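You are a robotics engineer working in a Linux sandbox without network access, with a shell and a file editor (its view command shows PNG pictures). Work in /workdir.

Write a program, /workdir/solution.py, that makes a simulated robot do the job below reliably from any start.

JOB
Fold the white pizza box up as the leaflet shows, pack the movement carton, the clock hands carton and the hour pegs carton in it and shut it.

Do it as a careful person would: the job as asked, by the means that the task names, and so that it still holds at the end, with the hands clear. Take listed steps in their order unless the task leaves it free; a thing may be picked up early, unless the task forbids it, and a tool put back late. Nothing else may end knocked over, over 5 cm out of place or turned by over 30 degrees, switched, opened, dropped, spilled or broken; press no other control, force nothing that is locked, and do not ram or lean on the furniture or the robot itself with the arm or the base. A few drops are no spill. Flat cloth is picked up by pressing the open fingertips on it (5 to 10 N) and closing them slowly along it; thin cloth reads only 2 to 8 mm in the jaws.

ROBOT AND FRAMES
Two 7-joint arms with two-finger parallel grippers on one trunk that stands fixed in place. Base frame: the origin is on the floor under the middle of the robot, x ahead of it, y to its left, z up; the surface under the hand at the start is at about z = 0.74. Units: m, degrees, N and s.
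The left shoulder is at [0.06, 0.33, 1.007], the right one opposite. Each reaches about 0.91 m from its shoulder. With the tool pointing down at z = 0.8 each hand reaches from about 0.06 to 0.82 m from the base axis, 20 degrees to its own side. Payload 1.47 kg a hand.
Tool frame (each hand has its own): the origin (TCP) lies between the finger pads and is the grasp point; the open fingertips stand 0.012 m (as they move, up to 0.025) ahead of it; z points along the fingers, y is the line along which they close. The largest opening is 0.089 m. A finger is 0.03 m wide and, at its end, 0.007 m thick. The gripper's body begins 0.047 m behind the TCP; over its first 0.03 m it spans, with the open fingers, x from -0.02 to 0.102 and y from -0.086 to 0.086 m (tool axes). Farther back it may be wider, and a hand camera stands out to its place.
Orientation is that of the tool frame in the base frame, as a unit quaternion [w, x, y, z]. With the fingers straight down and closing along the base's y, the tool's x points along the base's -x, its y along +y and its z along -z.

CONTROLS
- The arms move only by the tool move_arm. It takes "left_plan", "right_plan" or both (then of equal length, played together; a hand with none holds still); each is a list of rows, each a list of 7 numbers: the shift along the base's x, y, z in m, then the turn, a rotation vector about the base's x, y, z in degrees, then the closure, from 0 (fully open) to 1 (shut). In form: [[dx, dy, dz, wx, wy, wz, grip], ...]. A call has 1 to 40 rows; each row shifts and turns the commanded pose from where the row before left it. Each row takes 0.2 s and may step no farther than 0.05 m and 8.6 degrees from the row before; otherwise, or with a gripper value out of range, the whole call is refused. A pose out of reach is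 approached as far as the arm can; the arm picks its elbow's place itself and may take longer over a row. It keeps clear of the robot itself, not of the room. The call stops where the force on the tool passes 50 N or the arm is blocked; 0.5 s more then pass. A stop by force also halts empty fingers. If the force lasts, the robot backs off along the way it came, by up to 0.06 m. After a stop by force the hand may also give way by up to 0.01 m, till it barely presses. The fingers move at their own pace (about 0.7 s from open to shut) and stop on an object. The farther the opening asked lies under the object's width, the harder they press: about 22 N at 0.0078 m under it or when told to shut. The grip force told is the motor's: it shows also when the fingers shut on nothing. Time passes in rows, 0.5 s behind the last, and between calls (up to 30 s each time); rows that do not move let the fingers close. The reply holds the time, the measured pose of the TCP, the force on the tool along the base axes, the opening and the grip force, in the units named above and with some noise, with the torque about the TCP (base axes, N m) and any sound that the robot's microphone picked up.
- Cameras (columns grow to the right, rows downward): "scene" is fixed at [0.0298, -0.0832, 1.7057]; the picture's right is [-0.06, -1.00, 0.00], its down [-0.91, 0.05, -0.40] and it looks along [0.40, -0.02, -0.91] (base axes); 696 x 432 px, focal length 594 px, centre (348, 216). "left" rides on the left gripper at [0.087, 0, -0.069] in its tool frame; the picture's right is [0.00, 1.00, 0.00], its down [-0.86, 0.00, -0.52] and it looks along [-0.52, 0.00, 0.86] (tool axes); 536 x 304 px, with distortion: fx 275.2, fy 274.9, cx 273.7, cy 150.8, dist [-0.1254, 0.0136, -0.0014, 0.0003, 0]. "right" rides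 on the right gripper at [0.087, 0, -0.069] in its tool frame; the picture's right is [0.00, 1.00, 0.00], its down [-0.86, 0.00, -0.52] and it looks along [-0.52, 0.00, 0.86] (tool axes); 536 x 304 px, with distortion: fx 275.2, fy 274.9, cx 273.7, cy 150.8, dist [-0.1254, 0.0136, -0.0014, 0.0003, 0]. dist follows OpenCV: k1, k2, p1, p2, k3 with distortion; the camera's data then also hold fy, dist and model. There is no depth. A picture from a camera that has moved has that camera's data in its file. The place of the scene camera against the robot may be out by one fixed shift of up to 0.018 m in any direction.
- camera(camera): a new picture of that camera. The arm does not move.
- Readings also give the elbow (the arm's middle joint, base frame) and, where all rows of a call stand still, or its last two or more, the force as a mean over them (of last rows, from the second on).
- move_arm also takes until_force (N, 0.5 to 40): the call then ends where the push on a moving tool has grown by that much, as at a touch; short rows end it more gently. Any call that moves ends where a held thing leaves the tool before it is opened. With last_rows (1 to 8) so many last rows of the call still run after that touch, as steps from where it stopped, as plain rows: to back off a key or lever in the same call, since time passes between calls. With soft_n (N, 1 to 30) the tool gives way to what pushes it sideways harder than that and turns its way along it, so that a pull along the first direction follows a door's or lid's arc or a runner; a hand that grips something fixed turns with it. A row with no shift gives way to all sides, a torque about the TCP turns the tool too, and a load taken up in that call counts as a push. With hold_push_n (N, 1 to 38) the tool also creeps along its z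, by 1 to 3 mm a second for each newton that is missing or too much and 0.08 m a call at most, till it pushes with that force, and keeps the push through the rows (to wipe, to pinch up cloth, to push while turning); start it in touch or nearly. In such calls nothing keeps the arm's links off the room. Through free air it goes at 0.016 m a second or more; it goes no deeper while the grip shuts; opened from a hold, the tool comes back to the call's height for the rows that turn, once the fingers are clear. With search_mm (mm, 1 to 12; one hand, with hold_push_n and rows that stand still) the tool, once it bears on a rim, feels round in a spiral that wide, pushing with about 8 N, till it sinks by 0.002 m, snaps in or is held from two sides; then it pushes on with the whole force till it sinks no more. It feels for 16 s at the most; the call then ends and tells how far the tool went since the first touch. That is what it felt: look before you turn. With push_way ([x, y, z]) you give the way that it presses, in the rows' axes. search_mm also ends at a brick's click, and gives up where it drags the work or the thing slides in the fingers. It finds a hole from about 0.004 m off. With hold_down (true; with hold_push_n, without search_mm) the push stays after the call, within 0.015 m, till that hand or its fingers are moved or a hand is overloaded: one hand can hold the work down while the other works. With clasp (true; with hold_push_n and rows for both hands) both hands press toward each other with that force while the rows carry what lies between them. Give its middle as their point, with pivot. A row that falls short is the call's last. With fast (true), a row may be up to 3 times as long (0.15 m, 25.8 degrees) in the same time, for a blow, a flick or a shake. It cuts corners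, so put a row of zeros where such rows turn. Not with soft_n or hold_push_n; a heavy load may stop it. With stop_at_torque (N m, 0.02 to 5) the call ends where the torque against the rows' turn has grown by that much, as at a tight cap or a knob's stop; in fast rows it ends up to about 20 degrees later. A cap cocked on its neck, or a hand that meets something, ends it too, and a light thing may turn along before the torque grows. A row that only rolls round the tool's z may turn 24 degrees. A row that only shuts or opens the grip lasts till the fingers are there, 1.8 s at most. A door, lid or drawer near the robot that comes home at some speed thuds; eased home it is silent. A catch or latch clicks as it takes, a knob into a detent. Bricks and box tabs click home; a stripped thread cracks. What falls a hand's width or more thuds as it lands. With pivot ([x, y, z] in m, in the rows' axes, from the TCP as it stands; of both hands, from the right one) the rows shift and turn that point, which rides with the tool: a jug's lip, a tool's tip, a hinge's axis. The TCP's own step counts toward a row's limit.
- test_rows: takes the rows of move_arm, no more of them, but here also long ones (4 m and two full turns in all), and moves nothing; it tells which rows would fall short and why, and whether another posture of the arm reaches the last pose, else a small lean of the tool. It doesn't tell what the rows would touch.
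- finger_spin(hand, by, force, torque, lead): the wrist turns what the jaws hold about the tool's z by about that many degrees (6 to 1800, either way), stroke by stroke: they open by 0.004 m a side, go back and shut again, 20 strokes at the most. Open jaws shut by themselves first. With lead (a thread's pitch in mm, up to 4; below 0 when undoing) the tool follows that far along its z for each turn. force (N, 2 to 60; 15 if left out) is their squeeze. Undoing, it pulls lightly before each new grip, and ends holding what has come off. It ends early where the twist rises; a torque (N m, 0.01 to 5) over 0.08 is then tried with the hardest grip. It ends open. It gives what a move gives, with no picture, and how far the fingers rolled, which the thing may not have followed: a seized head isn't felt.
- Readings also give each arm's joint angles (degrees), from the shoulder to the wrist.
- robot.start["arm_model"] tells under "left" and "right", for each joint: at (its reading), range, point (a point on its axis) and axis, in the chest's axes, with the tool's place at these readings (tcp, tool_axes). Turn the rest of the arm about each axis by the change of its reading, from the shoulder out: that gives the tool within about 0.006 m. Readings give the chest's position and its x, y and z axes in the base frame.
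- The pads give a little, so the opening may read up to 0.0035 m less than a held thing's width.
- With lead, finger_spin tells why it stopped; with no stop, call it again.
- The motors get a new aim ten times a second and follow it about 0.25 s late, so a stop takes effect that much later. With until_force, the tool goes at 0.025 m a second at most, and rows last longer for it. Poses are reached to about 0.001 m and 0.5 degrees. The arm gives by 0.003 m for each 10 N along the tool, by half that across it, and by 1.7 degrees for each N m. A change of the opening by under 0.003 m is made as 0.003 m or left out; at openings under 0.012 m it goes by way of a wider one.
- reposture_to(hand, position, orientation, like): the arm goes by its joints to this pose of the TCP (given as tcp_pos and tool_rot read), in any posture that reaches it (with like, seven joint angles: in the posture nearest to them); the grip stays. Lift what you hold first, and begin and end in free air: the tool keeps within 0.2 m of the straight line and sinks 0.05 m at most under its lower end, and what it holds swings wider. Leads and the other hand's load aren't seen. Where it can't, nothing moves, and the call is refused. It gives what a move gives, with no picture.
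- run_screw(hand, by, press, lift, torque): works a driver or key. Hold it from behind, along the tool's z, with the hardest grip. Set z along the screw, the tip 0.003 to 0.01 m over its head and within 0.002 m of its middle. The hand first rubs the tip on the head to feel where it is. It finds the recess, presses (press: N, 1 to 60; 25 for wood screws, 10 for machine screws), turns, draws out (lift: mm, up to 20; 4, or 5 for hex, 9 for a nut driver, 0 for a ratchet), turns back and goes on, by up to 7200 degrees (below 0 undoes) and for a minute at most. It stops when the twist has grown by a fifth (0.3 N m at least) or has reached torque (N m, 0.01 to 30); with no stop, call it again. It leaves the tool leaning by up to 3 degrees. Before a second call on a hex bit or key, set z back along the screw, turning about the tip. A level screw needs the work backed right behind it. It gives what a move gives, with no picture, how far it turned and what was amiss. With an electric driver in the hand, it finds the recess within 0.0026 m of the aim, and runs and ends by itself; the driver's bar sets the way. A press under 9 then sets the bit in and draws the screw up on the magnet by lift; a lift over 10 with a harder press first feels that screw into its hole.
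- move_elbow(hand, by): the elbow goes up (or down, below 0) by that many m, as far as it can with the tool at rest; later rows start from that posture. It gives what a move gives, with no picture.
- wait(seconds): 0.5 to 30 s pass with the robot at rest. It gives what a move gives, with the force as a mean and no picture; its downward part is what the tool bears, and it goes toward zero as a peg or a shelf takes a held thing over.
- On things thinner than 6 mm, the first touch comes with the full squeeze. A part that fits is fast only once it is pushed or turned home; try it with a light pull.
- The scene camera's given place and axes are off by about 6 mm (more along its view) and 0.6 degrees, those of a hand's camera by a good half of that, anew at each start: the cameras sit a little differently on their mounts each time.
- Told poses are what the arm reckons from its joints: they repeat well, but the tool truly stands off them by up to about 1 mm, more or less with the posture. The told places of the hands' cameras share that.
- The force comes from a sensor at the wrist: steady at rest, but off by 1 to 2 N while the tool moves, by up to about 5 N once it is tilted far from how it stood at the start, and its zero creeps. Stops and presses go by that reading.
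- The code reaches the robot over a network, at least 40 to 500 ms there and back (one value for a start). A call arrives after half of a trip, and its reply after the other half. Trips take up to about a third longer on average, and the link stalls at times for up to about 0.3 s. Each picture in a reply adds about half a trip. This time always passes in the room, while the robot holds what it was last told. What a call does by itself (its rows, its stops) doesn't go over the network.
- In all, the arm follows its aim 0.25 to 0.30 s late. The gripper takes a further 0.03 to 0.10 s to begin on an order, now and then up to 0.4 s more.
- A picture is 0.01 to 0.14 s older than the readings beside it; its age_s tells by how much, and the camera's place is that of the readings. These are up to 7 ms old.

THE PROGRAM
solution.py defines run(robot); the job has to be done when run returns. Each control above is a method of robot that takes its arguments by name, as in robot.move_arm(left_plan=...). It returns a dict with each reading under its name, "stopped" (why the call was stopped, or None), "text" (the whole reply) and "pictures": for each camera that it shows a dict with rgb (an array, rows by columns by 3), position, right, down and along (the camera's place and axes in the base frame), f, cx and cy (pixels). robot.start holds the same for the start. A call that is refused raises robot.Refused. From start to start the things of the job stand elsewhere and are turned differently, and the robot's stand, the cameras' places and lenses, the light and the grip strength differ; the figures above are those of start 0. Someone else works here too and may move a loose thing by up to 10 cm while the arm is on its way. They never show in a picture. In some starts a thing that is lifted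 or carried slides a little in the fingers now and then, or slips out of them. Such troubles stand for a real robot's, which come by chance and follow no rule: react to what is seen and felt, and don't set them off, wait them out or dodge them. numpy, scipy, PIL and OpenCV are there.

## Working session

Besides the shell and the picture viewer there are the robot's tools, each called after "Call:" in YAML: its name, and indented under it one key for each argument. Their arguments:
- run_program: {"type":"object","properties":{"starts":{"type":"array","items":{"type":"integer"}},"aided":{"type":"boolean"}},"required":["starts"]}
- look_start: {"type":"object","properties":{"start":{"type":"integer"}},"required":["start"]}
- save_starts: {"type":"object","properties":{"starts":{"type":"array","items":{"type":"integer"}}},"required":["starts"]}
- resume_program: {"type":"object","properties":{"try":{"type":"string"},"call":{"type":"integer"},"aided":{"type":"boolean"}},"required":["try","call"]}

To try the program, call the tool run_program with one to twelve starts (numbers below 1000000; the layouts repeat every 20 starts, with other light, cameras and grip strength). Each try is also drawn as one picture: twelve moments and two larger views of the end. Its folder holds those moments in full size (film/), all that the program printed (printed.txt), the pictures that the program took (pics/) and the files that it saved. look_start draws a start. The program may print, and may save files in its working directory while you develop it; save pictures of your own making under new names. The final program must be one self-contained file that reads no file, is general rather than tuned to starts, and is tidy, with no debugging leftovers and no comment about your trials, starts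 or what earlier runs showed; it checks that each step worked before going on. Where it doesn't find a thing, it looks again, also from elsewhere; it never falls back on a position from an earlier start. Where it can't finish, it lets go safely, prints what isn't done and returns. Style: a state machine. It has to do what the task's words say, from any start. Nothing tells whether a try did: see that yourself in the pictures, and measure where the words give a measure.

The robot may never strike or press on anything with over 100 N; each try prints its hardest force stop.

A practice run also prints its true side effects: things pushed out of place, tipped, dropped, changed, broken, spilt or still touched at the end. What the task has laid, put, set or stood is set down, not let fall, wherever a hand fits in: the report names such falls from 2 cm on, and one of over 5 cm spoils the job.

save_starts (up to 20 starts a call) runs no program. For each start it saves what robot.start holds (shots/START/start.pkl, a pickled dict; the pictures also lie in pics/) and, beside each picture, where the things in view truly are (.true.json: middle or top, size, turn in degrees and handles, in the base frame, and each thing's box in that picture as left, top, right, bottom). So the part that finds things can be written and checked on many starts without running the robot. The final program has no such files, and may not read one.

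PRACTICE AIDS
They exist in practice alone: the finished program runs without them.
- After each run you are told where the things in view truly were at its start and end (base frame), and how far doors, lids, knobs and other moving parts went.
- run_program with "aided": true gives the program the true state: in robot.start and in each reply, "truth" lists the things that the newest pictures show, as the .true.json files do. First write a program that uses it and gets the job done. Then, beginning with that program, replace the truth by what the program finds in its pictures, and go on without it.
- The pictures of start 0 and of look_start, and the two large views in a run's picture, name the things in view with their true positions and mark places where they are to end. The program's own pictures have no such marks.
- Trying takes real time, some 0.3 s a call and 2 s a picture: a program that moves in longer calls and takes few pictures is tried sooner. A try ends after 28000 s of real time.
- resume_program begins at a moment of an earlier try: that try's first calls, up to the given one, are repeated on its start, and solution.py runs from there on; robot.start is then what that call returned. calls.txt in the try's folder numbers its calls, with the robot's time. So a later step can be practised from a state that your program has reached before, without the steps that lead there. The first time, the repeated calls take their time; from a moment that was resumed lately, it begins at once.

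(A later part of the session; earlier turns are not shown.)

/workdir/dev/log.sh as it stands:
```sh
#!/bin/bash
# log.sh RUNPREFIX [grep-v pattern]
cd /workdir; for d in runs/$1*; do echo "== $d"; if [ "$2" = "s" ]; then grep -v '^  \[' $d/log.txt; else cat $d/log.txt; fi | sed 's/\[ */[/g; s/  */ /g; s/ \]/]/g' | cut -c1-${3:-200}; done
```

Call:
run_program:
  starts: [20,22,25,26,29,31,34,47]
  aided: true

```text
start 20: the program ran to its end; ended at 1275 s after 557 calls; force stops 0; side effects: none; picture: runs/083_start20/film.png
truly, at the start (base frame, m): white pizza box middle [0.423, -0.136, 0.741], turned -174.0 degrees; movement carton middle [0.559, 0.179, 0.763], turned 100.0 degrees; white pizza box inside top [0.423, -0.138, 0.743], turned -174.0 degrees; clock hands carton middle [0.475, 0.163, 0.76], turned 100.0 degrees; hour pegs carton middle [0.401, 0.15, 0.761], turned 100.0 degrees; order goods board middle [0.48, 0.164, 0.746], turned 100.0 degrees; white pizza box back wall middle [0.436, -0.252, 0.741], turned to -0.0 degrees (shut 90.0, open 0.0); white pizza box right side middle [0.303, -0.15, 0.741], turned to 0.0 degrees (shut 90.0, open 0.0); white pizza box right back ear middle [0.316, -0.265, 0.741], turned to 0.0 degrees (shut 90.0, open 0.0); white pizza box inner wall middle [0.404, 0.034, 0.741], turned to 0.0 degrees (shut 90.0, open 0.0); white pizza box left side middle [0.543, -0.123, 0.741], turned to 0.0 degrees (shut 90.0, open 0.0); box folding leaflet middle [0.672, -0.198, 0.873], turned -84.0 degrees; white pizza box left back ear middle [0.556, -0.238, 0.741], turned to 0.0 degrees (shut 90.0, open 0.0); white pizza box wall top middle [0.407, 0.007, 0.741], turned to -0.0 degrees (shut 90.0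, open 0.0); white pizza box lid middle [0.449, -0.362, 0.741], turned to 0.0 degrees (shut 90.0, open 0.0); white pizza box front wall middle [0.41, -0.021, 0.741], turned to -0.0 degrees (shut 90.0, open 0.0)
truly, at the end (base frame, m): white pizza box middle [0.354, -0.255, 0.741], turned 180.0 degrees; white pizza box back wall middle [0.354, -0.347, 0.766], turned to 87.4 degrees (shut 90.0, open 0.0); green cloth middle [0.482, 0.429, 0.757], its own corners [[0.441, 0.544, 0.741], [0.47, 0.453, 0.74], [0.598, 0.333, 0.741], [0.417, 0.393, 0.741]], 25% lying open; white pizza box left back ear middle [0.423, -0.343, 0.766], turned to 89.4 degrees (shut 90.0, open 0.0); white pizza box lid middle [0.354, -0.262, 0.791], turned to 92.5 degrees (shut 90.0, open 0.0); white pizza box right lid wing middle [0.264, -0.258, 0.772], turned to 95.3 degrees (shut 90.0, open 0.0); white pizza box right side middle [0.257, -0.254, 0.766], turned to 89.8 degrees (shut 90.0, open 0.0); white pizza box left lid wing middle [0.444, -0.259, 0.772], turned to 95.4 degrees (shut 90.0, open 0.0); white pizza box left side middle [0.451, -0.255, 0.766], turned to 89.5 degrees (shut 90.0, open 0.0); white pizza box wall top middle [0.354, -0.166, 0.79], turned to 92.0 degrees (shut 90.0, open 0.0); white pizza box lid flap middle [0.354, -0.174, 0.771], turned to 87.1 degrees (shut 90.0, open 0.0); white pizza box inner wall middle [0.354, -0.17, 0.766], turned to 87.2 degrees (shut 90.0, open 0.0); white pizza box front wall middle [0.354, -0.163, 0.766], turned to 89.4 degrees (shut 90.0, open 0.0); order goods board middle [0.48, 0.164, 0.746], turned 100.0 degrees
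truly, parts that move: white pizza box back wall turns from 90 (shut) to 0 (open) degrees: -0 at the start, -0.2 to 90.5 on the way, 87.4 at the end; white pizza box right side turns from 90 (shut) to 0 (open) degrees: 0 at the start, 0 to 145.1 on the way, 89.8 at the end; white pizza box right back ear turns from 90 (shut) to 0 (open) degrees: 0 at the start, -24.9 to 150.6 on the way, 89.4 at the end; white pizza box inner wall turns from 90 (shut) to 0 (open) degrees: 0 at the start, 0 to 110.3 on the way, 87.2 at the end; white pizza box left side turns from 90 (shut) to 0 (open) degrees: 0 at the start, 0 to 146 on the way, 89.5 at the end; white pizza box left back ear turns from 90 (shut) to 0 (open) degrees: 0 at the start, -27.8 to 152.9 on the way, 89.4 at the end; white pizza box wall top turns from 90 (shut) to 0 (open) degrees: -0 at the start, -0 to 96.7 on the way, 92 at the end; white pizza box lid turns from 90 (shut) to 0 (open) degrees: 0 at the start, -0.5 to 92.5 on the way, 92.5 at the end
The box is folded, packed and shut.

start 22: the program ran to its end; ended at 1038 s after 521 calls; force stops 0; side effects: none; picture: runs/083_start22/film.png
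truly, at the start (base frame, m): white pizza box middle [0.492, -0.262, 0.741], turned -178.0 degrees; movement carton middle [0.473, 0.001, 0.763], turned 9.0 degrees; white pizza box inside top [0.492, -0.263, 0.743], turned -178.0 degrees; clock hands carton middle [0.459, 0.085, 0.76], turned 9.0 degrees; hour pegs carton middle [0.447, 0.159, 0.761], turned 9.0 degrees; order goods board middle [0.46, 0.08, 0.746], turned 9.0 degrees; white pizza box back wall middle [0.496, -0.378, 0.741], turned to -0.0 degrees (shut 90.0, open 0.0); white pizza box left back ear middle [0.617, -0.373, 0.741], turned to 0.0 degrees (shut 90.0, open 0.0); box folding leaflet middle [0.781, -0.286, 0.873], turned -89.0 degrees; white pizza box left side middle [0.613, -0.258, 0.741], turned to 0.0 degrees (shut 90.0, open 0.0); white pizza box lid middle [0.5, -0.489, 0.741], turned to 0.0 degrees (shut 90.0, open 0.0); white pizza box left lid wing middle [0.611, -0.488, 0.741], turned to 0.0 degrees (shut 90.0, open 0.0); white pizza box right back ear middle [0.375, -0.381, 0.741], turned to 0.0 degrees (shut 90.0, open 0.0); green cloth middle [0.582, 0.329, 0.757], its own corners [[0.541, 0.444, 0.741], [0.57, 0.353, 0.74], [0.698, 0.233, 0.741], [0.517, 0.293, 0.741]], 25% lying open; white pizza box right lid wing middle [0.389, -0.496, 0.741], turned to 0.0 degrees (shut 90.0, open 0.0); white pizza box right side middle [0.371, -0.266, 0.741], turned to 0.0 degrees (shut 90.0, open 0.0)
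truly, at the end (base frame, m): white pizza box middle [0.391, -0.196, 0.741], turned -164.0 degrees; movement carton middle [0.412, -0.157, 0.754], turned -74.0 degrees; white pizza box inside top [0.391, -0.198, 0.743], turned -164.0 degrees; clock hands carton middle [0.339, -0.218, 0.751], turned -74.0 degrees; hour pegs carton middle [0.433, -0.226, 0.752], turned 16.0 degrees; white pizza box lid flap middle [0.439, -0.363, 0.954], turned to 55.5 degrees (shut 90.0, open 0.0); white pizza box left lid wing middle [0.516, -0.306, 0.866], turned to 97.6 degrees (shut 90.0, open 0.0); white pizza box lid middle [0.434, -0.347, 0.857], turned to 26.6 degrees (shut 90.0, open 0.0); white pizza box wall top middle [0.366, -0.111, 0.79], turned to 92.7 degrees (shut 90.0, open 0.0); white pizza box right lid wing middle [0.343, -0.355, 0.866], turned to 95.2 degrees (shut 90.0, open 0.0); white pizza box left side middle [0.484, -0.169, 0.766], turned to 89.6 degrees (shut 90.0, open 0.0); white pizza box inner wall middle [0.367, -0.115, 0.766], turned to 86.5 degrees (shut 90.0, open 0.0); white pizza box front wall middle [0.365, -0.108, 0.766], turned to 89.4 degrees (shut 90.0, open 0.0); white pizza box left back ear middle [0.482, -0.263, 0.766], turned to 87.1 degrees (shut 90.0, open 0.0); white pizza box right side middle [0.298, -0.223, 0.766], turned to 89.9 degrees (shut 90.0, open 0.0); order goods board middle [0.46, 0.08, 0.746], turned 9.0 degrees
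truly, parts that move: white pizza box back wall turns from 90 (shut) to 0 (open) degrees: -0 at the start, -0.6 to 90.5 on the way, 43.7 at the end; white pizza box left back ear turns from 90 (shut) to 0 (open) degrees: 0 at the start, -23.9 to 153.2 on the way, 87.1 at the end; white pizza box left side turns from 90 (shut) to 0 (open) degrees: 0 at the start, 0 to 144.7 on the way, 89.6 at the end; white pizza box lid turns from 90 (shut) to 0 (open) degrees: 0 at the start, -0.4 to 57.4 on the way, 26.6 at the end; white pizza box left lid wing turns from 90 (shut) to 0 (open) degrees: 0 at the start, 0 to 166.9 on the way, 97.6 at the end; white pizza box right back ear turns from 90 (shut) to 0 (open) degrees: 0 at the start, -28.9 to 153.6 on the way, 87.6 at the end; white pizza box right lid wing turns from 90 (shut) to 0 (open) degrees: 0 at the start, 0 to 163 on the way, 95.2 at the end; white pizza box right side turns from 90 (shut) to 0 (open) degrees: 0 at the start, 0 to 147.2 on the way, 89.9 at the end
pack the first carton: the fingers did not get down beside the movement carton
shut the lid: the box is not where it was
shut the lid: the box is not where it was
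shut the lid: the box is not where it was
shut the lid: the box is not where it was
shut the lid: the box is not where it was
shut the lid: the box is not where it was
Not done: shut the lid, take the hands away

start 25: the program ran to its end; ended at 895 s after 478 calls; force stops 0; side effects: none; picture: runs/083_start25/film.png
truly, at the start (base frame, m): white pizza box middle [0.429, -0.137, 0.741], turned 153.0 degrees; movement carton middle [0.353, 0.182, 0.763], turned -95.0 degrees; white pizza box inside top [0.429, -0.138, 0.743], turned 153.0 degrees; clock hands carton middle [0.437, 0.175, 0.76], turned -95.0 degrees; hour pegs carton middle [0.512, 0.168, 0.761], turned -95.0 degrees; order goods board middle [0.433, 0.175, 0.746], turned -95.0 degrees; white pizza box front wall middle [0.483, -0.033, 0.741], turned to -0.0 degrees (shut 90.0, open 0.0); white pizza box left side middle [0.537, -0.192, 0.741], turned to 0.0 degrees (shut 90.0, open 0.0); white pizza box wall top middle [0.495, -0.008, 0.741], turned to -0.0 degrees (shut 90.0, open 0.0); white pizza box right side middle [0.322, -0.081, 0.741], turned to 0.0 degrees (shut 90.0, open 0.0); white pizza box back wall middle [0.376, -0.24, 0.741], turned to -0.0 degrees (shut 90.0, open 0.0); white pizza box left front ear middle [0.591, -0.087, 0.741], turned to -0.0 degrees (shut 90.0, open 0.0); white pizza box inner wall middle [0.508, 0.016, 0.741], turned to 0.0 degrees (shut 90.0, open 0.0); white pizza box right front ear middle [0.376, 0.023, 0.741], turned to -0.0 degrees (shut 90.0, open 0.0); white pizza box left back ear middle [0.484, -0.295, 0.741], turned to 0.0 degrees (shut 90.0, open 0.0); box folding leaflet middle [0.711, -0.075, 0.873], turned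 -91.0 degrees
truly, at the end (base frame, m): white pizza box back wall middle [0.458, -0.216, 0.766], turned to 87.5 degrees (shut 90.0, open 0.0); white pizza box left back ear middle [0.527, -0.213, 0.766], turned to 89.5 degrees (shut 90.0, open 0.0); order goods board middle [0.433, 0.175, 0.746], turned -95.0 degrees; white pizza box right lid wing middle [0.37, -0.126, 0.77], turned to 95.8 degrees (shut 90.0, open 0.0); white pizza box lid middle [0.46, -0.13, 0.789], turned to 93.2 degrees (shut 90.0, open 0.0); white pizza box right side middle [0.363, -0.122, 0.766], turned to 89.3 degrees (shut 90.0, open 0.0)
truly, parts that move: white pizza box front wall turns from 90 (shut) to 0 (open) degrees: -0 at the start, -0 to 90.9 on the way, 89.4 at the end; white pizza box left side turns from 90 (shut) to 0 (open) degrees: 0 at the start, 0 to 145.7 on the way, 90.6 at the end; white pizza box wall top turns from 90 (shut) to 0 (open) degrees: -0 at the start, -0 to 97.4 on the way, 90.3 at the end; white pizza box right side turns from 90 (shut) to 0 (open) degrees: 0 at the start, 0 to 147.5 on the way, 89.3 at the end; white pizza box back wall turns from 90 (shut) to 0 (open) degrees: -0 at the start, -0.1 to 90.5 on the way, 87.5 at the end; white pizza box left front ear turns from 90 (shut) to 0 (open) degrees: -0 at the start, -26.3 to 158.7 on the way, 89.6 at the end; white pizza box inner wall turns from 90 (shut) to 0 (open) degrees: 0 at the start, 0 to 109.9 on the way, 88.9 at the end; white pizza box right front ear turns from 90 (shut) to 0 (open) degrees: -0 at the start, -31.8 to 149.8 on the way, 89.6 at the end
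turn in the far front ear: the left hand fell short in row 21 (row 21: the arm would meet the other arm; short by 0.008 m and 5.0 degrees)
turn in the far front ear: the left hand fell short in row 2 (row 2: the arm would meet the other arm; short by 0.007 m and 6.0 degrees)
turn in the far front ear: the left hand fell short in row 2 (row 2: the arm would meet the other arm; short by 0.007 m and 6.0 degrees)
The box is folded, packed and shut.

start 26: the program ran to its end; ended at 907 s after 475 calls; force stops 0; side effects: none; picture: runs/083_start26/film.png
truly, at the start (base frame, m): white pizza box middle [0.524, -0.078, 0.741], turned -174.0 degrees; movement carton middle [0.454, 0.223, 0.763], turned -88.0 degrees; white pizza box inside top [0.524, -0.08, 0.743], turned -174.0 degrees; clock hands carton middle [0.538, 0.225, 0.76], turned -88.0 degrees; hour pegs carton middle [0.613, 0.227, 0.761], turned -88.0 degrees; order goods board middle [0.533, 0.225, 0.746], turned -88.0 degrees; white pizza box right side middle [0.403, -0.091, 0.741], turned to 0.0 degrees (shut 90.0, open 0.0); white pizza box right back ear middle [0.416, -0.206, 0.741], turned to 0.0 degrees (shut 90.0, open 0.0); white pizza box back wall middle [0.536, -0.194, 0.741], turned to -0.0 degrees (shut 90.0, open 0.0); white pizza box right front ear middle [0.391, 0.026, 0.741], turned to -0.0 degrees (shut 90.0, open 0.0); white pizza box inner wall middle [0.506, 0.092, 0.741], turned to 0.0 degrees (shut 90.0, open 0.0); white pizza box front wall middle [0.512, 0.037, 0.741], turned to -0.0 degrees (shut 90.0, open 0.0); white pizza box wall top middle [0.509, 0.065, 0.741], turned to -0.0 degrees (shut 90.0, open 0.0); white pizza box right lid wing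 middle [0.438, -0.319, 0.741], turned to 0.0 degrees (shut 90.0, open 0.0); white pizza box left side middle [0.644, -0.066, 0.741], turned to 0.0 degrees (shut 90.0, open 0.0); white pizza box lid middle [0.548, -0.304, 0.741], turned to 0.0 degrees (shut 90.0, open 0.0)
truly, at the end (base frame, m): white pizza box middle [0.496, -0.059, 0.741], turned -173.0 degrees; white pizza box inside top [0.496, -0.061, 0.743], turned -173.0 degrees; green cloth middle [0.632, 0.529, 0.757], its own corners [[0.591, 0.644, 0.741], [0.62, 0.552, 0.74], [0.748, 0.433, 0.741], [0.568, 0.492, 0.741]], 25% lying open; order goods board middle [0.533, 0.225, 0.746], turned -89.0 degrees; white pizza box back wall middle [0.507, -0.151, 0.766], turned to 87.4 degrees (shut 90.0, open 0.0)
truly, parts that move: white pizza box right side turns from 90 (shut) to 0 (open) degrees: 0 at the start, 0 to 155.6 on the way, 89.9 at the end; white pizza box right back ear turns from 90 (shut) to 0 (open) degrees: 0 at the start, -62.1 to 155.4 on the way, 89.4 at the end; white pizza box back wall turns from 90 (shut) to 0 (open) degrees: -0 at the start, -0.1 to 90.5 on the way, 87.4 at the end; white pizza box right front ear turns from 90 (shut) to 0 (open) degrees: -0 at the start, -62.1 to 149.1 on the way, 89.6 at the end; white pizza box inner wall turns from 90 (shut) to 0 (open) degrees: 0 at the start, 0 to 110.6 on the way, 85.5 at the end; white pizza box front wall turns from 90 (shut) to 0 (open) degrees: -0 at the start, -0 to 90.7 on the way, 89.4 at the end; white pizza box wall top turns from 90 (shut) to 0 (open) degrees: -0 at the start, -0 to 97.1 on the way, 93.7 at the end; white pizza box right lid wing turns from 90 (shut) to 0 (open) degrees: 0 at the start, 0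 to 167.1 on the way, 97.2 at the end
fold and lock the front wall: the edge slipped off the finger
The box is folded, packed and shut.

start 29: the program ran to its end; ended at 1232 s after 615 calls; force stops 0; side effects: none; picture: runs/083_start29/film.png
truly, at the start (base frame, m): white pizza box middle [0.546, -0.247, 0.741], turned 152.0 degrees; movement carton middle [0.65, 0.045, 0.763], turned 78.0 degrees; white pizza box inside top [0.545, -0.249, 0.743], turned 152.0 degrees; clock hands carton middle [0.567, 0.063, 0.76], turned 78.0 degrees; hour pegs carton middle [0.494, 0.078, 0.761], turned 78.0 degrees; white pizza box right side middle [0.439, -0.19, 0.741], turned to 0.0 degrees (shut 90.0, open 0.0); white pizza box right back ear middle [0.384, -0.292, 0.741], turned to 0.0 degrees (shut 90.0, open 0.0); white pizza box right front ear middle [0.495, -0.087, 0.741], turned to -0.0 degrees (shut 90.0, open 0.0); white pizza box back wall middle [0.491, -0.35, 0.741], turned to -0.0 degrees (shut 90.0, open 0.0); order goods board middle [0.572, 0.062, 0.746], turned 78.0 degrees; white pizza box front wall middle [0.601, -0.145, 0.741], turned to -0.0 degrees (shut 90.0, open 0.0); white pizza box wall top middle [0.614, -0.121, 0.741], turned to -0.0 degrees (shut 90.0, open 0.0); white pizza box inner wall middle [0.627, -0.096, 0.741], turned to 0.0 degrees (shut 90.0, open 0.0); white pizza box right lid wing middle [0.339, -0.398, 0.741], turned to 0.0 degrees (shut 90.0, open 0.0); white pizza box left side middle [0.652, -0.305, 0.741], turned to 0.0 degrees (shut 90.0, open 0.0); white pizza box lid middle [0.438, -0.447, 0.741], turned to -0.0 degrees (shut 90.0, open 0.0)
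truly, at the end (base frame, m): white pizza box middle [0.471, -0.159, 0.741], turned -173.0 degrees; movement carton middle [0.498, -0.122, 0.754], turned -173.0 degrees; white pizza box inside top [0.471, -0.161, 0.743], turned -173.0 degrees; clock hands carton middle [0.415, -0.171, 0.751], turned -83.0 degrees; hour pegs carton middle [0.508, -0.196, 0.752], turned 7.0 degrees; white pizza box wall top middle [0.46, -0.072, 0.79], turned to 93.6 degrees (shut 90.0, open 0.0); white pizza box front wall middle [0.46, -0.068, 0.766], turned to 89.4 degrees (shut 90.0, open 0.0); white pizza box inner wall middle [0.461, -0.075, 0.766], turned to 85.5 degrees (shut 90.0, open 0.0); white pizza box lid flap middle [0.5, -0.393, 0.924], turned to 54.7 degrees (shut 90.0, open 0.0); white pizza box right side middle [0.376, -0.171, 0.766], turned to 90.9 degrees (shut 90.0, open 0.0); white pizza box left side middle [0.567, -0.148, 0.766], turned to 89.6 degrees (shut 90.0, open 0.0); white pizza box lid middle [0.494, -0.343, 0.838], turned to 12.4 degrees (shut 90.0, open 0.0); white pizza box right back ear middle [0.414, -0.257, 0.766], turned to 87.0 degrees (shut 90.0, open 0.0); white pizza box right lid wing middle [0.402, -0.342, 0.853], turned to 93.5 degrees (shut 90.0, open 0.0); order goods board middle [0.572, 0.062, 0.746], turned 78.0 degrees; white pizza box left lid wing middle [0.58, -0.32, 0.853], turned to 99.9 degrees (shut 90.0, open 0.0)
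truly, parts that move: white pizza box right side turns from 90 (shut) to 0 (open) degrees: 0 at the start, 0 to 147 on the way, 90.9 at the end; white pizza box right back ear turns from 90 (shut) to 0 (open) degrees: 0 at the start, -28.2 to 149.3 on the way, 87 at the end; white pizza box right front ear turns from 90 (shut) to 0 (open) degrees: -0 at the start, -28.2 to 152.2 on the way, 89.6 at the end; white pizza box back wall turns from 90 (shut) to 0 (open) degrees: -0 at the start, -0.3 to 90.5 on the way, 38 at the end; white pizza box front wall turns from 90 (shut) to 0 (open) degrees: -0 at the start, -0 to 90.9 on the way, 89.4 at the end; white pizza box wall top turns from 90 (shut) to 0 (open) degrees: -0 at the start, -0 to 97.8 on the way, 93.6 at the end; white pizza box inner wall turns from 90 (shut) to 0 (open) degrees: 0 at the start, 0 to 110.2 on the way, 85.5 at the end; white pizza box right lid wing turns from 90 (shut) to 0 (open) degrees: 0 at the start, 0 to 160.9 on the way, 93.5 at the end
shut the lid: the box is not where it was
shut the lid: the box is not where it was
shut the lid: the box is not where it was
shut the lid: the box is not where it was
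shut the lid: the box is not where it was
shut the lid: the box is not where it was
Not done: shut the lid, take the hands away

start 31: the program ran to its end; ended at 929 s after 479 calls; force stops 0; side effects: none; picture: runs/083_start31/film.png
truly, at the start (base frame, m): white pizza box middle [0.477, -0.269, 0.741], turned 162.0 degrees; movement carton middle [0.593, 0.138, 0.763], turned 88.0 degrees; white pizza box inside top [0.476, -0.271, 0.743], turned 162.0 degrees; clock hands carton middle [0.508, 0.14, 0.76], turned 88.0 degrees; hour pegs carton middle [0.433, 0.142, 0.761], turned 88.0 degrees; order goods board middle [0.513, 0.14, 0.746], turned 88.0 degrees; white pizza box right side middle [0.362, -0.231, 0.741], turned to 0.0 degrees (shut 90.0, open 0.0); white pizza box right front ear middle [0.398, -0.12, 0.741], turned to -0.0 degrees (shut 90.0, open 0.0); white pizza box front wall middle [0.513, -0.159, 0.741], turned to -0.0 degrees (shut 90.0, open 0.0); white pizza box right back ear middle [0.326, -0.341, 0.741], turned to 0.0 degrees (shut 90.0, open 0.0); white pizza box wall top middle [0.522, -0.132, 0.741], turned to -0.0 degrees (shut 90.0, open 0.0); white pizza box back wall middle [0.44, -0.38, 0.741], turned to -0.0 degrees (shut 90.0, open 0.0); white pizza box inner wall middle [0.53, -0.106, 0.741], turned to 0.0 degrees (shut 90.0, open 0.0); white pizza box left side middle [0.592, -0.307, 0.741], turned to 0.0 degrees (shut 90.0, open 0.0); white pizza box left front ear middle [0.628, -0.195, 0.741], turned to -0.0 degrees (shut 90.0, open 0.0); white pizza box left back ear middle [0.556, -0.417, 0.741], turned to 0.0 degrees (shut 90.0, open 0.0)
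truly, at the end (base frame, m): white pizza box middle [0.494, -0.172, 0.741], turned 171.0 degrees; white pizza box back wall middle [0.48, -0.264, 0.766], turned to 87.5 degrees (shut 90.0, open 0.0); green cloth middle [0.582, 0.379, 0.757], its own corners [[0.541, 0.494, 0.741], [0.57, 0.403, 0.74], [0.698, 0.283, 0.741], [0.517, 0.343, 0.741]], 25% lying open; white pizza box left back ear middle [0.549, -0.27, 0.766], turned to 89.4 degrees (shut 90.0, open 0.0); white pizza box right lid wing middle [0.404, -0.163, 0.771], turned to 96.9 degrees (shut 90.0, open 0.0); white pizza box lid middle [0.493, -0.179, 0.79], turned to 93.1 degrees (shut 90.0, open 0.0); white pizza box right side middle [0.399, -0.158, 0.766], turned to 91.4 degrees (shut 90.0, open 0.0)
truly, parts that move: white pizza box right side turns from 90 (shut) to 0 (open) degrees: 0 at the start, 0 to 149.3 on the way, 91.4 at the end; white pizza box right front ear turns from 90 (shut) to 0 (open) degrees: -0 at the start, -39.9 to 150.5 on the way, 89.6 at the end; white pizza box front wall turns from 90 (shut) to 0 (open) degrees: -0 at the start, -0 to 90.6 on the way, 89.4 at the end; white pizza box right back ear turns from 90 (shut) to 0 (open) degrees: 0 at the start, -39.9 to 153.1 on the way, 89.5 at the end; white pizza box wall top turns from 90 (shut) to 0 (open) degrees: -0 at the start, -0 to 97.4 on the way, 91.4 at the end; white pizza box back wall turns from 90 (shut) to 0 (open) degrees: -0 at the start, -0.3 to 90.5 on the way, 87.5 at the end; white pizza box inner wall turns from 90 (shut) to 0 (open) degrees: 0 at the start, 0 to 109.4 on the way, 87.8 at the end; white pizza box left side turns from 90 (shut) to 0 (open) degrees: 0 at the start, 0 to 145 on the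 way, 89.4 at the end
pack the first carton: the fingers did not get down beside the movement carton
The box is folded, packed and shut.

start 34: the program ran to its end; ended at 1136 s after 581 calls; force stops 0; side effects: none; picture: runs/083_start34/film.png
truly, at the start (base frame, m): white pizza box middle [0.498, -0.304, 0.741], turned -176.0 degrees; movement carton middle [0.382, 0.107, 0.763], turned -104.0 degrees; white pizza box inside top [0.498, -0.306, 0.743], turned -176.0 degrees; clock hands carton middle [0.465, 0.087, 0.76], turned -104.0 degrees; hour pegs carton middle [0.538, 0.069, 0.761], turned -104.0 degrees; white pizza box right side middle [0.377, -0.312, 0.741], turned to 0.0 degrees (shut 90.0, open 0.0); white pizza box right front ear middle [0.369, -0.195, 0.741], turned to -0.0 degrees (shut 90.0, open 0.0); order goods board middle [0.46, 0.088, 0.746], turned -104.0 degrees; white pizza box front wall middle [0.49, -0.188, 0.741], turned to -0.0 degrees (shut 90.0, open 0.0); white pizza box wall top middle [0.488, -0.16, 0.741], turned to -0.0 degrees (shut 90.0, open 0.0); white pizza box inner wall middle [0.486, -0.133, 0.741], turned to 0.0 degrees (shut 90.0, open 0.0); white pizza box right back ear middle [0.386, -0.428, 0.741], turned to 0.0 degrees (shut 90.0, open 0.0); white pizza box back wall middle [0.507, -0.42, 0.741], turned to -0.0 degrees (shut 90.0, open 0.0); white pizza box left side middle [0.619, -0.295, 0.741], turned to 0.0 degrees (shut 90.0, open 0.0); white pizza box left front ear middle [0.611, -0.178, 0.741], turned to -0.0 degrees (shut 90.0, open 0.0); white pizza box left back ear middle [0.627, -0.411, 0.741], turned to 0.0 degrees (shut 90.0, open 0.0)
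truly, at the end (base frame, m): white pizza box middle [0.462, -0.191, 0.741], turned 179.0 degrees; movement carton middle [0.493, -0.159, 0.754], turned 179.0 degrees; white pizza box inside top [0.462, -0.193, 0.743], turned 179.0 degrees; clock hands carton middle [0.406, -0.194, 0.751], turned 89.0 degrees; hour pegs carton middle [0.493, -0.234, 0.752], turned 179.0 degrees; white pizza box lid flap middle [0.458, -0.412, 0.935], turned to 52.3 degrees (shut 90.0, open 0.0); white pizza box wall top middle [0.464, -0.103, 0.79], turned to 91.1 degrees (shut 90.0, open 0.0); white pizza box right lid wing middle [0.369, -0.353, 0.859], turned to 94.5 degrees (shut 90.0, open 0.0); white pizza box lid middle [0.459, -0.369, 0.845], turned to 13.7 degrees (shut 90.0, open 0.0); white pizza box right side middle [0.366, -0.189, 0.766], turned to 91.4 degrees (shut 90.0, open 0.0); white pizza box inner wall middle [0.464, -0.106, 0.766], turned to 88.1 degrees (shut 90.0, open 0.0); white pizza box front wall middle [0.464, -0.099, 0.766], turned to 89.4 degrees (shut 90.0, open 0.0); white pizza box left lid wing middle [0.548, -0.357, 0.859], turned to 98.2 degrees (shut 90.0, open 0.0); white pizza box right back ear middle [0.392, -0.279, 0.765], turned to 87.9 degrees (shut 90.0, open 0.0); order goods board middle [0.46, 0.088, 0.746], turned -104.0 degrees; white pizza box left side middle [0.559, -0.193, 0.766], turned to 89.3 degrees (shut 90.0, open 0.0)
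truly, parts that move: white pizza box right side turns from 90 (shut) to 0 (open) degrees: 0 at the start, 0 to 147.4 on the way, 91.4 at the end; white pizza box right front ear turns from 90 (shut) to 0 (open) degrees: -0 at the start, -29.9 to 147.5 on the way, 89.6 at the end; white pizza box front wall turns from 90 (shut) to 0 (open) degrees: -0 at the start, -0 to 91 on the way, 89.4 at the end; white pizza box wall top turns from 90 (shut) to 0 (open) degrees: -0 at the start, -0 to 97.3 on the way, 91.1 at the end; white pizza box inner wall turns from 90 (shut) to 0 (open) degrees: 0 at the start, 0 to 109.7 on the way, 88.1 at the end; white pizza box right back ear turns from 90 (shut) to 0 (open) degrees: 0 at the start, -29.8 to 153.8 on the way, 87.9 at the end; white pizza box back wall turns from 90 (shut) to 0 (open) degrees: -0 at the start, -0.2 to 90.5 on the way, 41.6 at the end; white pizza box left side turns from 90 (shut) to 0 (open) degrees: 0 at the start, 0 to 146 on the way, 89.3 at the end
pack the second carton: stopped in row 7 (left hand): the held thing left the tool; the commanded pose is now the measured one
pack the third carton: stopped in row 6 (right hand): the held thing left the tool; the commanded pose is now the measured one
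shut the lid: the lid did not follow the hand
shut the lid: the box is not where it was
shut the lid: the box is not where it was
shut the lid: the box is not where it was
shut the lid: the box is not where it was
shut the lid: the box is not where it was
Not done: shut the lid, take the hands away

start 47: the program ran to its end; ended at 1021 s after 460 calls; force stops 0; side effects: none; picture: runs/083_start47/film.png
truly, at the start (base frame, m): white pizza box middle [0.448, -0.137, 0.741], turned -171.0 degrees; movement carton middle [0.524, 0.165, 0.763], turned 72.0 degrees; white pizza box inside top [0.448, -0.139, 0.743], turned -171.0 degrees; clock hands carton middle [0.444, 0.191, 0.76], turned 72.0 degrees; hour pegs carton middle [0.372, 0.215, 0.761], turned 72.0 degrees; white pizza box front wall middle [0.431, -0.022, 0.741], turned to -0.0 degrees (shut 90.0, open 0.0); white pizza box left side middle [0.568, -0.119, 0.741], turned to 0.0 degrees (shut 90.0, open 0.0); white pizza box right side middle [0.328, -0.155, 0.741], turned to 0.0 degrees (shut 90.0, open 0.0); white pizza box wall top middle [0.426, 0.005, 0.741], turned to -0.0 degrees (shut 90.0, open 0.0); white pizza box back wall middle [0.466, -0.252, 0.741], turned to -0.0 degrees (shut 90.0, open 0.0); white pizza box inner wall middle [0.422, 0.032, 0.741], turned to -0.0 degrees (shut 90.0, open 0.0); white pizza box left front ear middle [0.55, -0.003, 0.741], turned to -0.0 degrees (shut 90.0, open 0.0); white pizza box right front ear middle [0.311, -0.039, 0.741], turned to -0.0 degrees (shut 90.0, open 0.0); white pizza box left back ear middle [0.585, -0.234, 0.741], turned to 0.0 degrees (shut 90.0, open 0.0); white pizza box right back ear middle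 [0.346, -0.27, 0.741], turned to 0.0 degrees (shut 90.0, open 0.0); order goods board middle [0.448, 0.19, 0.746], turned 72.0 degrees
truly, at the end (base frame, m): white pizza box middle [0.476, -0.138, 0.741], turned 180.0 degrees; green cloth middle [0.532, 0.479, 0.757], its own corners [[0.491, 0.594, 0.741], [0.52, 0.502, 0.74], [0.648, 0.383, 0.741], [0.468, 0.442, 0.741]], 25% lying open; white pizza box back wall middle [0.475, -0.231, 0.766], turned to 87.5 degrees (shut 90.0, open 0.0); order goods board middle [0.448, 0.19, 0.746], turned 72.0 degrees; white pizza box left back ear middle [0.545, -0.227, 0.766], turned to 89.4 degrees (shut 90.0, open 0.0); white pizza box right lid wing middle [0.386, -0.141, 0.771], turned to 96.4 degrees (shut 90.0, open 0.0); white pizza box right side middle [0.379, -0.137, 0.766], turned to 89.6 degrees (shut 90.0, open 0.0); white pizza box lid middle [0.476, -0.145, 0.79], turned to 92.8 degrees (shut 90.0, open 0.0)
truly, parts that move: white pizza box front wall turns from 90 (shut) to 0 (open) degrees: -0 at the start, -0 to 90.7 on the way, 89.4 at the end; white pizza box left side turns from 90 (shut) to 0 (open) degrees: 0 at the start, 0 to 145.8 on the way, 89.6 at the end; white pizza box right side turns from 90 (shut) to 0 (open) degrees: 0 at the start, 0 to 147.6 on the way, 89.6 at the end; white pizza box wall top turns from 90 (shut) to 0 (open) degrees: -0 at the start, -0 to 96.9 on the way, 93.3 at the end; white pizza box back wall turns from 90 (shut) to 0 (open) degrees: -0 at the start, -0.2 to 90.5 on the way, 87.5 at the end; white pizza box inner wall turns from 90 (shut) to 0 (open) degrees: -0 at the start, -0 to 110.6 on the way, 85.9 at the end; white pizza box left front ear turns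 from 90 (shut) to 0 (open) degrees: -0 at the start, -27.2 to 150.2 on the way, 89.6 at the end; white pizza box right front ear turns from 90 (shut) to 0 (open) degrees: -0 at the start, -32.6 to 149.7 on the way, 89.6 at the end
The box is folded, packed and shut.
```

```bash
cd /workdir; for s in 22 29 34; do dev/log.sh 083_start$s x 190 | sed -n '/STATE 14/,/STATE 15 shut the lid try 3/p' | grep -vE 'hold |lower_to|touch_down|come_down|slide_box|lift_off|raise_elbow'; done
```

```text
STATE 14 crease the back wall try 1 call 404 t 789 06:33:33
 LOOK 407 seen 0.82 moved [-0.8 -1.6 0.2] err -0.8 -0.8 -0.03 
 LOOK 414 seen 0.81 moved [-1.2 0.3 0.] err 2.2 -0.2 -0.23 
 LOOK 418 seen 0.78 moved [-0.6 0.9 -0.] err 1.6 0.7 -0.30 
 LOOK 423 seen 0.73 moved [0.2 -1. 0.1] err 1.3 1.5 -0.34 
 [424] 828 hook_lid r[-0. -318.7 105.9] F[-0.2 -0.5 -0.1] w60
 [426] 833 hook_lid r[-0. -302.4 36.2] F[-0.2 -1.7 -0.9] w60
 [427] 838 hook_lid r[-0.5 -14.6 232.4] F[-0.2 -0.9 0.5] w60
 [428] 841 hook_lid l[-20.5 19. 10.3] F[0.1 -1.7 17.] w0
 [429] 843 hook_lid r[-0.6 -237.2 158.4] F[-0.5 -1.5 0.3] w60
 [430] 844 hook_lid r[0.1 -235.4 218.5] F[0. -0.3 -0.5] w60
 [431] 846 hook_lid r[-0.2 -366. 218.1] F[-0.2 -0.3 -0.6] w60
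 LOOK 432 seen 0.93 lead 62 moved [-0.3 -0.3 0.2] err 0.9 1.3 -0.31 bw 32/34 lid 2/0 flap 55/56
 DONE 433
STATE 15 shut the lid try 1 call 433 t 850 06:34:56
 LOOK 436 seen 0.88 moved [0.2 -0.3 0.1] err 1.1 0.8 -0.24 
 LOOK 441 seen 0.95 moved [-0.2 -0. 0.1] err 1.0 0.8 -0.17 
 [442] 864 tuck_lid_in r[-0.3 -325.6 96.6] F[-0.4 -0.4 -0.4] w0
 [443] 865 tuck_lid_in r[0.2 -297.3 66.3] F[-0. -0.5 -0.2] w0
 [444] 870 tuck_lid_in r[0.5 -15.7 162.8] F[0.2 -1. 0.] w0
 [445] 872 tuck_lid_in l[-21.9 65.2 76.8] F[-0.7 -1.2 0.9] w0
 [446] 874 tuck_lid_in l[-1. 189.6 180.6] F[-0.3 -0.9 1.1] w50
 LOOK 447 seen 0.79 lead 17 moved [2.9 -11.7 -0.2] err 10.5 -23.0 0.03 bw 90/90 lid 36/32 flap 55/56
 [448] 880 tuck_lid_in r[-0.1 -15.1 84.7] F[-0. -0.5 1.9] w0
 LOOK 449 FAILED
PRINT shut the lid: the box is not where it was
 [450] 883 retreat r[-0. -15.9 124.9] F[-0.3 -1.1 -0.5] w0
FAILED shut the lid
STATE 15 shut the lid try 2 call 450 t 883 06:35:52
 LOOK 463 FAILED
PRINT shut the lid: the box is not where it was
FAILED shut the lid
STATE 15 shut the lid try 3 call 463 t 906 06:36:34
STATE 14 crease the back wall try 1 call 464 t 881 06:36:01
 LOOK 468 seen 0.77 moved [-0.4 0.1 0.1] err -1.5 0.6 -0.03 iw 90/86
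 LOOK 473 seen 0.67 moved [0.3 -0.2 0.] err -1.5 1.1 -0.02 iw 90/86
 [474] 897 hook_lid r[-0.1 -318.5 105.7] F[0.4 0.2 0.1] w60
 [476] 902 hook_lid r[-0.3 -301.2 36.7] F[-0.1 -1. 0.3] w60
 [477] 907 hook_lid r[-0.3 -14.2 232.5] F[0.5 -0.3 1.8] w60
 [478] 910 hook_lid l[-19.5 16.6 9.2] F[0.9 -0.7 17.4] w0
 [479] 913 hook_lid r[1.1 -236. 160.4] F[-0.1 -0.7 1.] w60
 [480] 915 hook_lid r[1.7 -235.9 219.7] F[0.2 0.5 0.3] w60
 [481] 917 hook_lid r[1.9 -366.4 219.8] F[0.4 0.1 0.6] w60
 LOOK 482 seen 0.91 lead 58 moved [-0. -0.1 -0.1] err -1.3 1.0 -0.09 iw 90/86 bw 21/34 lid 19/3 flap 52/55
 DONE 483
STATE 15 shut the lid try 1 call 483 t 920 06:37:00
 LOOK 486 seen 0.80 moved [0.2 -0.2 0.3] err -1.0 0.6 0.21 iw 90/86 bw 22/34 lid 18/3
 LOOK 491 seen 0.68 moved [0.4 -0.1 0.1] err -1.0 1.5 0.19 iw 90/86 bw 21/34 lid 18/2
 [492] 934 tuck_lid_in r[-0.4 -319. 111.1] F[0.8 0.6 0.3] w0
 [493] 935 tuck_lid_in r[0.4 -290. 79.4] F[0. 0.7 0.7] w0
 [494] 940 tuck_lid_in r[-0.6 -15.5 163.6] F[0.3 -0.6 0.7] w0
 [495] 942 tuck_lid_in l[-26.7 67.2 73.8] F[-0.2 -0.5 -0.9] w0
 [496] 944 tuck_lid_in l[1.3 189.8 181.] F[-0.2 -0.3 -0.8] w50
 LOOK 497 FAILED
PRINT shut the lid: the box is not where it was
FAILED shut the lid
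STATE 15 shut the lid try 2 call 497 t 944 06:37:43
 LOOK 509 seen 0.95 lead 102 moved [-8.1 17.8 -1.2] err -1.1 -1.0 0.26 iw 90/86 bw 35/38 lid 16/12 flap 53/55
 LOOK 514 seen 0.53 moved [-0.3 0.8 -0.2] err -1.4 -0.2 0.02 iw 90/86
 LOOK 519 FAILED
PRINT shut the lid: the box is not where it was
FAILED shut the lid
STATE 15 shut the lid try 3 call 520 t 1006 06:39:07
STATE 14 crease the back wall try 1 call 489 t 955 06:36:51
 LOOK 494 seen 0.80 moved [-0.3 0.4 0.] err -0.2 1.1 -0.12 
 LOOK 499 seen 0.79 moved [0.7 -0.6 0.2] err 0.3 1.5 -0.08 
 [500] 973 hook_lid r[0.4 -320.1 105.5] F[-0.7 0.4 0.4] w60
 [502] 978 hook_lid r[-0.1 -301.6 34.6] F[-0.9 -0.7 0.3] w60
 [503] 983 hook_lid r[-0.1 -14.9 234.6] F[-1.7 -0.6 2.3] w60
 [504] 986 hook_lid l[-20.9 18. 9.6] F[-1.7 1.7 18.7] w0
 [505] 988 hook_lid r[-0.5 -237.7 160.] F[-1.6 -2.1 1.7] w60
 [506] 990 hook_lid r[-0.2 -236.6 219.8] F[-1. -0.2 0.2] w60
 [507] 991 hook_lid r[-0.1 -366.9 220.] F[-1. -0.3 0.5] w60
 LOOK 508 seen 0.86 lead 45 moved [-0.4 -0.1 -0.1] err -0.1 1.6 -0.10 bw 26/33 lid 8/0 flap 51/52
 DONE 509
STATE 15 shut the lid try 1 call 509 t 994 06:37:50
 LOOK 512 seen 0.76 moved [0.5 0.3 0.] err 0.3 1.7 -0.11 bw 26/33 lid 8/-0
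 LOOK 517 seen 0.71 moved [0.2 0.1 0.1] err -0.5 3.7 0.01 bw 27/33 lid 6/-0
 [518] 1009 tuck_lid_in r[-0. -327.4 93.7] F[-1.1 -0.1 0.3] w0
 [519] 1011 tuck_lid_in r[-0. -299.2 61.8] F[-1.3 0.2 0.5] w0
 [520] 1016 tuck_lid_in r[0.1 -15.7 163.6] F[-0.7 -1.4 0.2] w0
 [521] 1017 tuck_lid_in l[-24.6 67.4 74.8] F[-1. 0.2 -0.2] w0
 [522] 1020 tuck_lid_in l[-0.3 190.6 179.5] F[-0.6 0.4 -0.3] w50
 LOOK 523 seen 0.77 lead -1 moved [-1.7 8.3 0.1] err 0.7 1.2 0.77 bw 20/90 lid 0/33 flap 50/52
PRINT shut the lid: the lid did not follow the hand
FAILED shut the lid
STATE 15 shut the lid try 2 call 523 t 1020 06:38:34
 LOOK 527 seen 0.65 lead -10 moved [-0.6 -0.2 -0.3] err -0.3 35.1 -2.35 bw 90/90 lid 24/14 flap 50/52
 LOOK 532 FAILED
PRINT shut the lid: the box is not where it was
FAILED shut the lid
STATE 15 shut the lid try 3 call 533 t 1043 06:39:10
```

```bash
cd /workdir; export OMP_NUM_THREADS=1; python3 dev/v2.py 083_start22:447:true 083_start22:449:true 083_start29:497:true 083_start34:523:true 083_start29:519:true 083_start34:532:true; for s in 20 25 26 31 47; do dev/log.sh 083_start$s s 150 | sed -n '/STATE 14/,$p' | grep LOOK | tail -6; done
```

```text
 LOOK 520 seen 0.87 moved [-0.6 0.1 -0.] err 1.5 -0.8 -0.10 bw 28/33 lid 6/-0
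 LOOK 525 seen 0.91 moved [0.2 0.3 0.1] err 0.8 0.4 0.05 lid 4/-0
 LOOK 531 seen 0.81 lead 26 moved [-1. 2.3 -0.3] err 1.2 -1.9 0.12 bw 90/90 lid 36/34 flap 53/55 nbe 85/90
 LOOK 533 seen 0.95 lead 5 moved [-0.2 0.8 -0.2] err 1.0 -1.4 -0.12 bw 92/90 lid 65/67 flap 53/55 nbe 85/90
 LOOK 543 seen 0.90 lead 12 moved [-0.3 0.1 -0.] err 0.7 -1.2 -0.02 bw 87/86 lid 80/83 flap 88/91 nbe 85/89
 LOOK 554 seen 0.86 lead 35 moved [-0.2 0.1 -0.2] err 0.5 -1.1 -0.20 bw 88/87 lid 90/92 flap 89/87 nbe 85/89
 LOOK 441 seen 0.86 moved [-0. -0.7 0.1] err 0.4 -1.3 0.26 
 LOOK 446 seen 0.91 moved [0. -0. -0.] err 0.4 -1.3 0.24 
 LOOK 452 seen 0.86 lead 25 moved [0.1 2.3 -0.1] err 0.8 -1.8 0.05 bw 90/90 lid 35/34 flap 50/50 fbe 84/90 nbe 85/90
 LOOK 454 seen 0.90 lead 33 moved [-0.1 0.2 -0.] err 0.7 -1.7 0.03 bw 91/90 lid 65/67 flap 50/50 fbe 84/90 nbe 85/90
 LOOK 464 seen 0.86 lead 32 moved [0.3 -0.2 0.] err 1.6 0.8 0.22 bw 86/87 lid 83/84 flap 88/91 fbe 84/89
 LOOK 474 seen 0.79 lead 60 moved [0. -0.2 -0.] err 1.7 0.5 0.17 bw 85/88 lid 94/93 flap 89/86 fbe 84/90
 LOOK 437 seen 0.79 moved [0.8 0. -0.1] err -0.1 0.3 -0.19 iw 90/85 bw 28/34 lid 7/-0
 LOOK 442 seen 0.75 moved [-0.2 0.2 0.] err -0.4 0.6 -0.11 iw 90/85 bw 29/34 lid 7/-0
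 LOOK 448 seen 0.80 lead 15 moved [0.6 3.6 -0.3] err 0.7 1.0 -0.13 iw 90/85 bw 90/90 lid 36/35 flap 53/54 fbe 85/90
 LOOK 450 seen 0.88 lead 1 moved [-0.2 0.6 0.] err 0.6 1.1 -0.03 iw 90/85 bw 89/90 lid 70/69 flap 89/54 fbe 85/90
 LOOK 460 seen 0.88 lead 15 moved [-0.2 0.6 -0.1] err -0.1 1.0 0.06 iw 90/86 bw 87/87 lid 82/83 flap 89/91 fbe 85/89
 LOOK 471 seen 0.86 lead 66 moved [-0.2 -0.4 -0.1] err -0.3 0.7 -0.07 iw 90/86 bw 85/87 lid 94/92 flap 89/87 fbe 85/89
 LOOK 442 seen 0.87 moved [0.4 0.5 -0.1] err 0.8 1.7 0.10 
 LOOK 447 seen 0.87 moved [0.2 -0.3 0.1] err 0.5 2.3 0.12 
 LOOK 453 seen 0.93 lead 41 moved [-0.5 0.9 -0.1] err 0.6 0.2 0.14 bw 91/90 lid 36/36 flap 54/55
 LOOK 455 seen 1.00 lead 19 moved [0. 0.6 -0.] err 0.5 0.7 0.11 bw 91/90 lid 68/69 flap 55/55
 LOOK 465 seen 0.92 lead 28 moved [0.3 3.6 -0.7] err 0.8 0.1 -0.54 bw 87/86 lid 82/83 flap 90/91
 LOOK 476 seen 0.85 lead 57 moved [0.1 0. 0.2] err 0.9 0.1 -0.44 bw 87/88 lid 91/93 flap 89/87
 LOOK 422 seen 0.89 moved [-0.1 -0.6 0.] err -0.5 -2.3 0.06 iw 90/86
 LOOK 427 seen 0.97 moved [0. -0. 0.1] err -0.7 -1.3 0.19 iw 90/86
 LOOK 433 seen 0.70 lead 11 moved [-0.2 1.8 -0.1] err -0.5 -2.4 0.03 iw 90/86 bw 90/90 lid 36/35 flap 54/54
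 LOOK 435 seen 0.86 lead 35 moved [0.1 0.6 -0.1] err -0.4 -2.1 -0.10 iw 90/86 bw 92/90 lid 65/66 flap 54/54
 LOOK 445 seen 0.88 lead 38 moved [0.6 -0.1 0.1] err 1.4 -0.0 -0.15 iw 90/86 bw 86/87 lid 83/84 flap 89/91
 LOOK 456 seen 0.74 lead 53 moved [-0.1 -0.1 -0.] err 1.3 -0.1 -0.18 iw 90/86 bw 86/88 lid 92/93 flap 89/87
```

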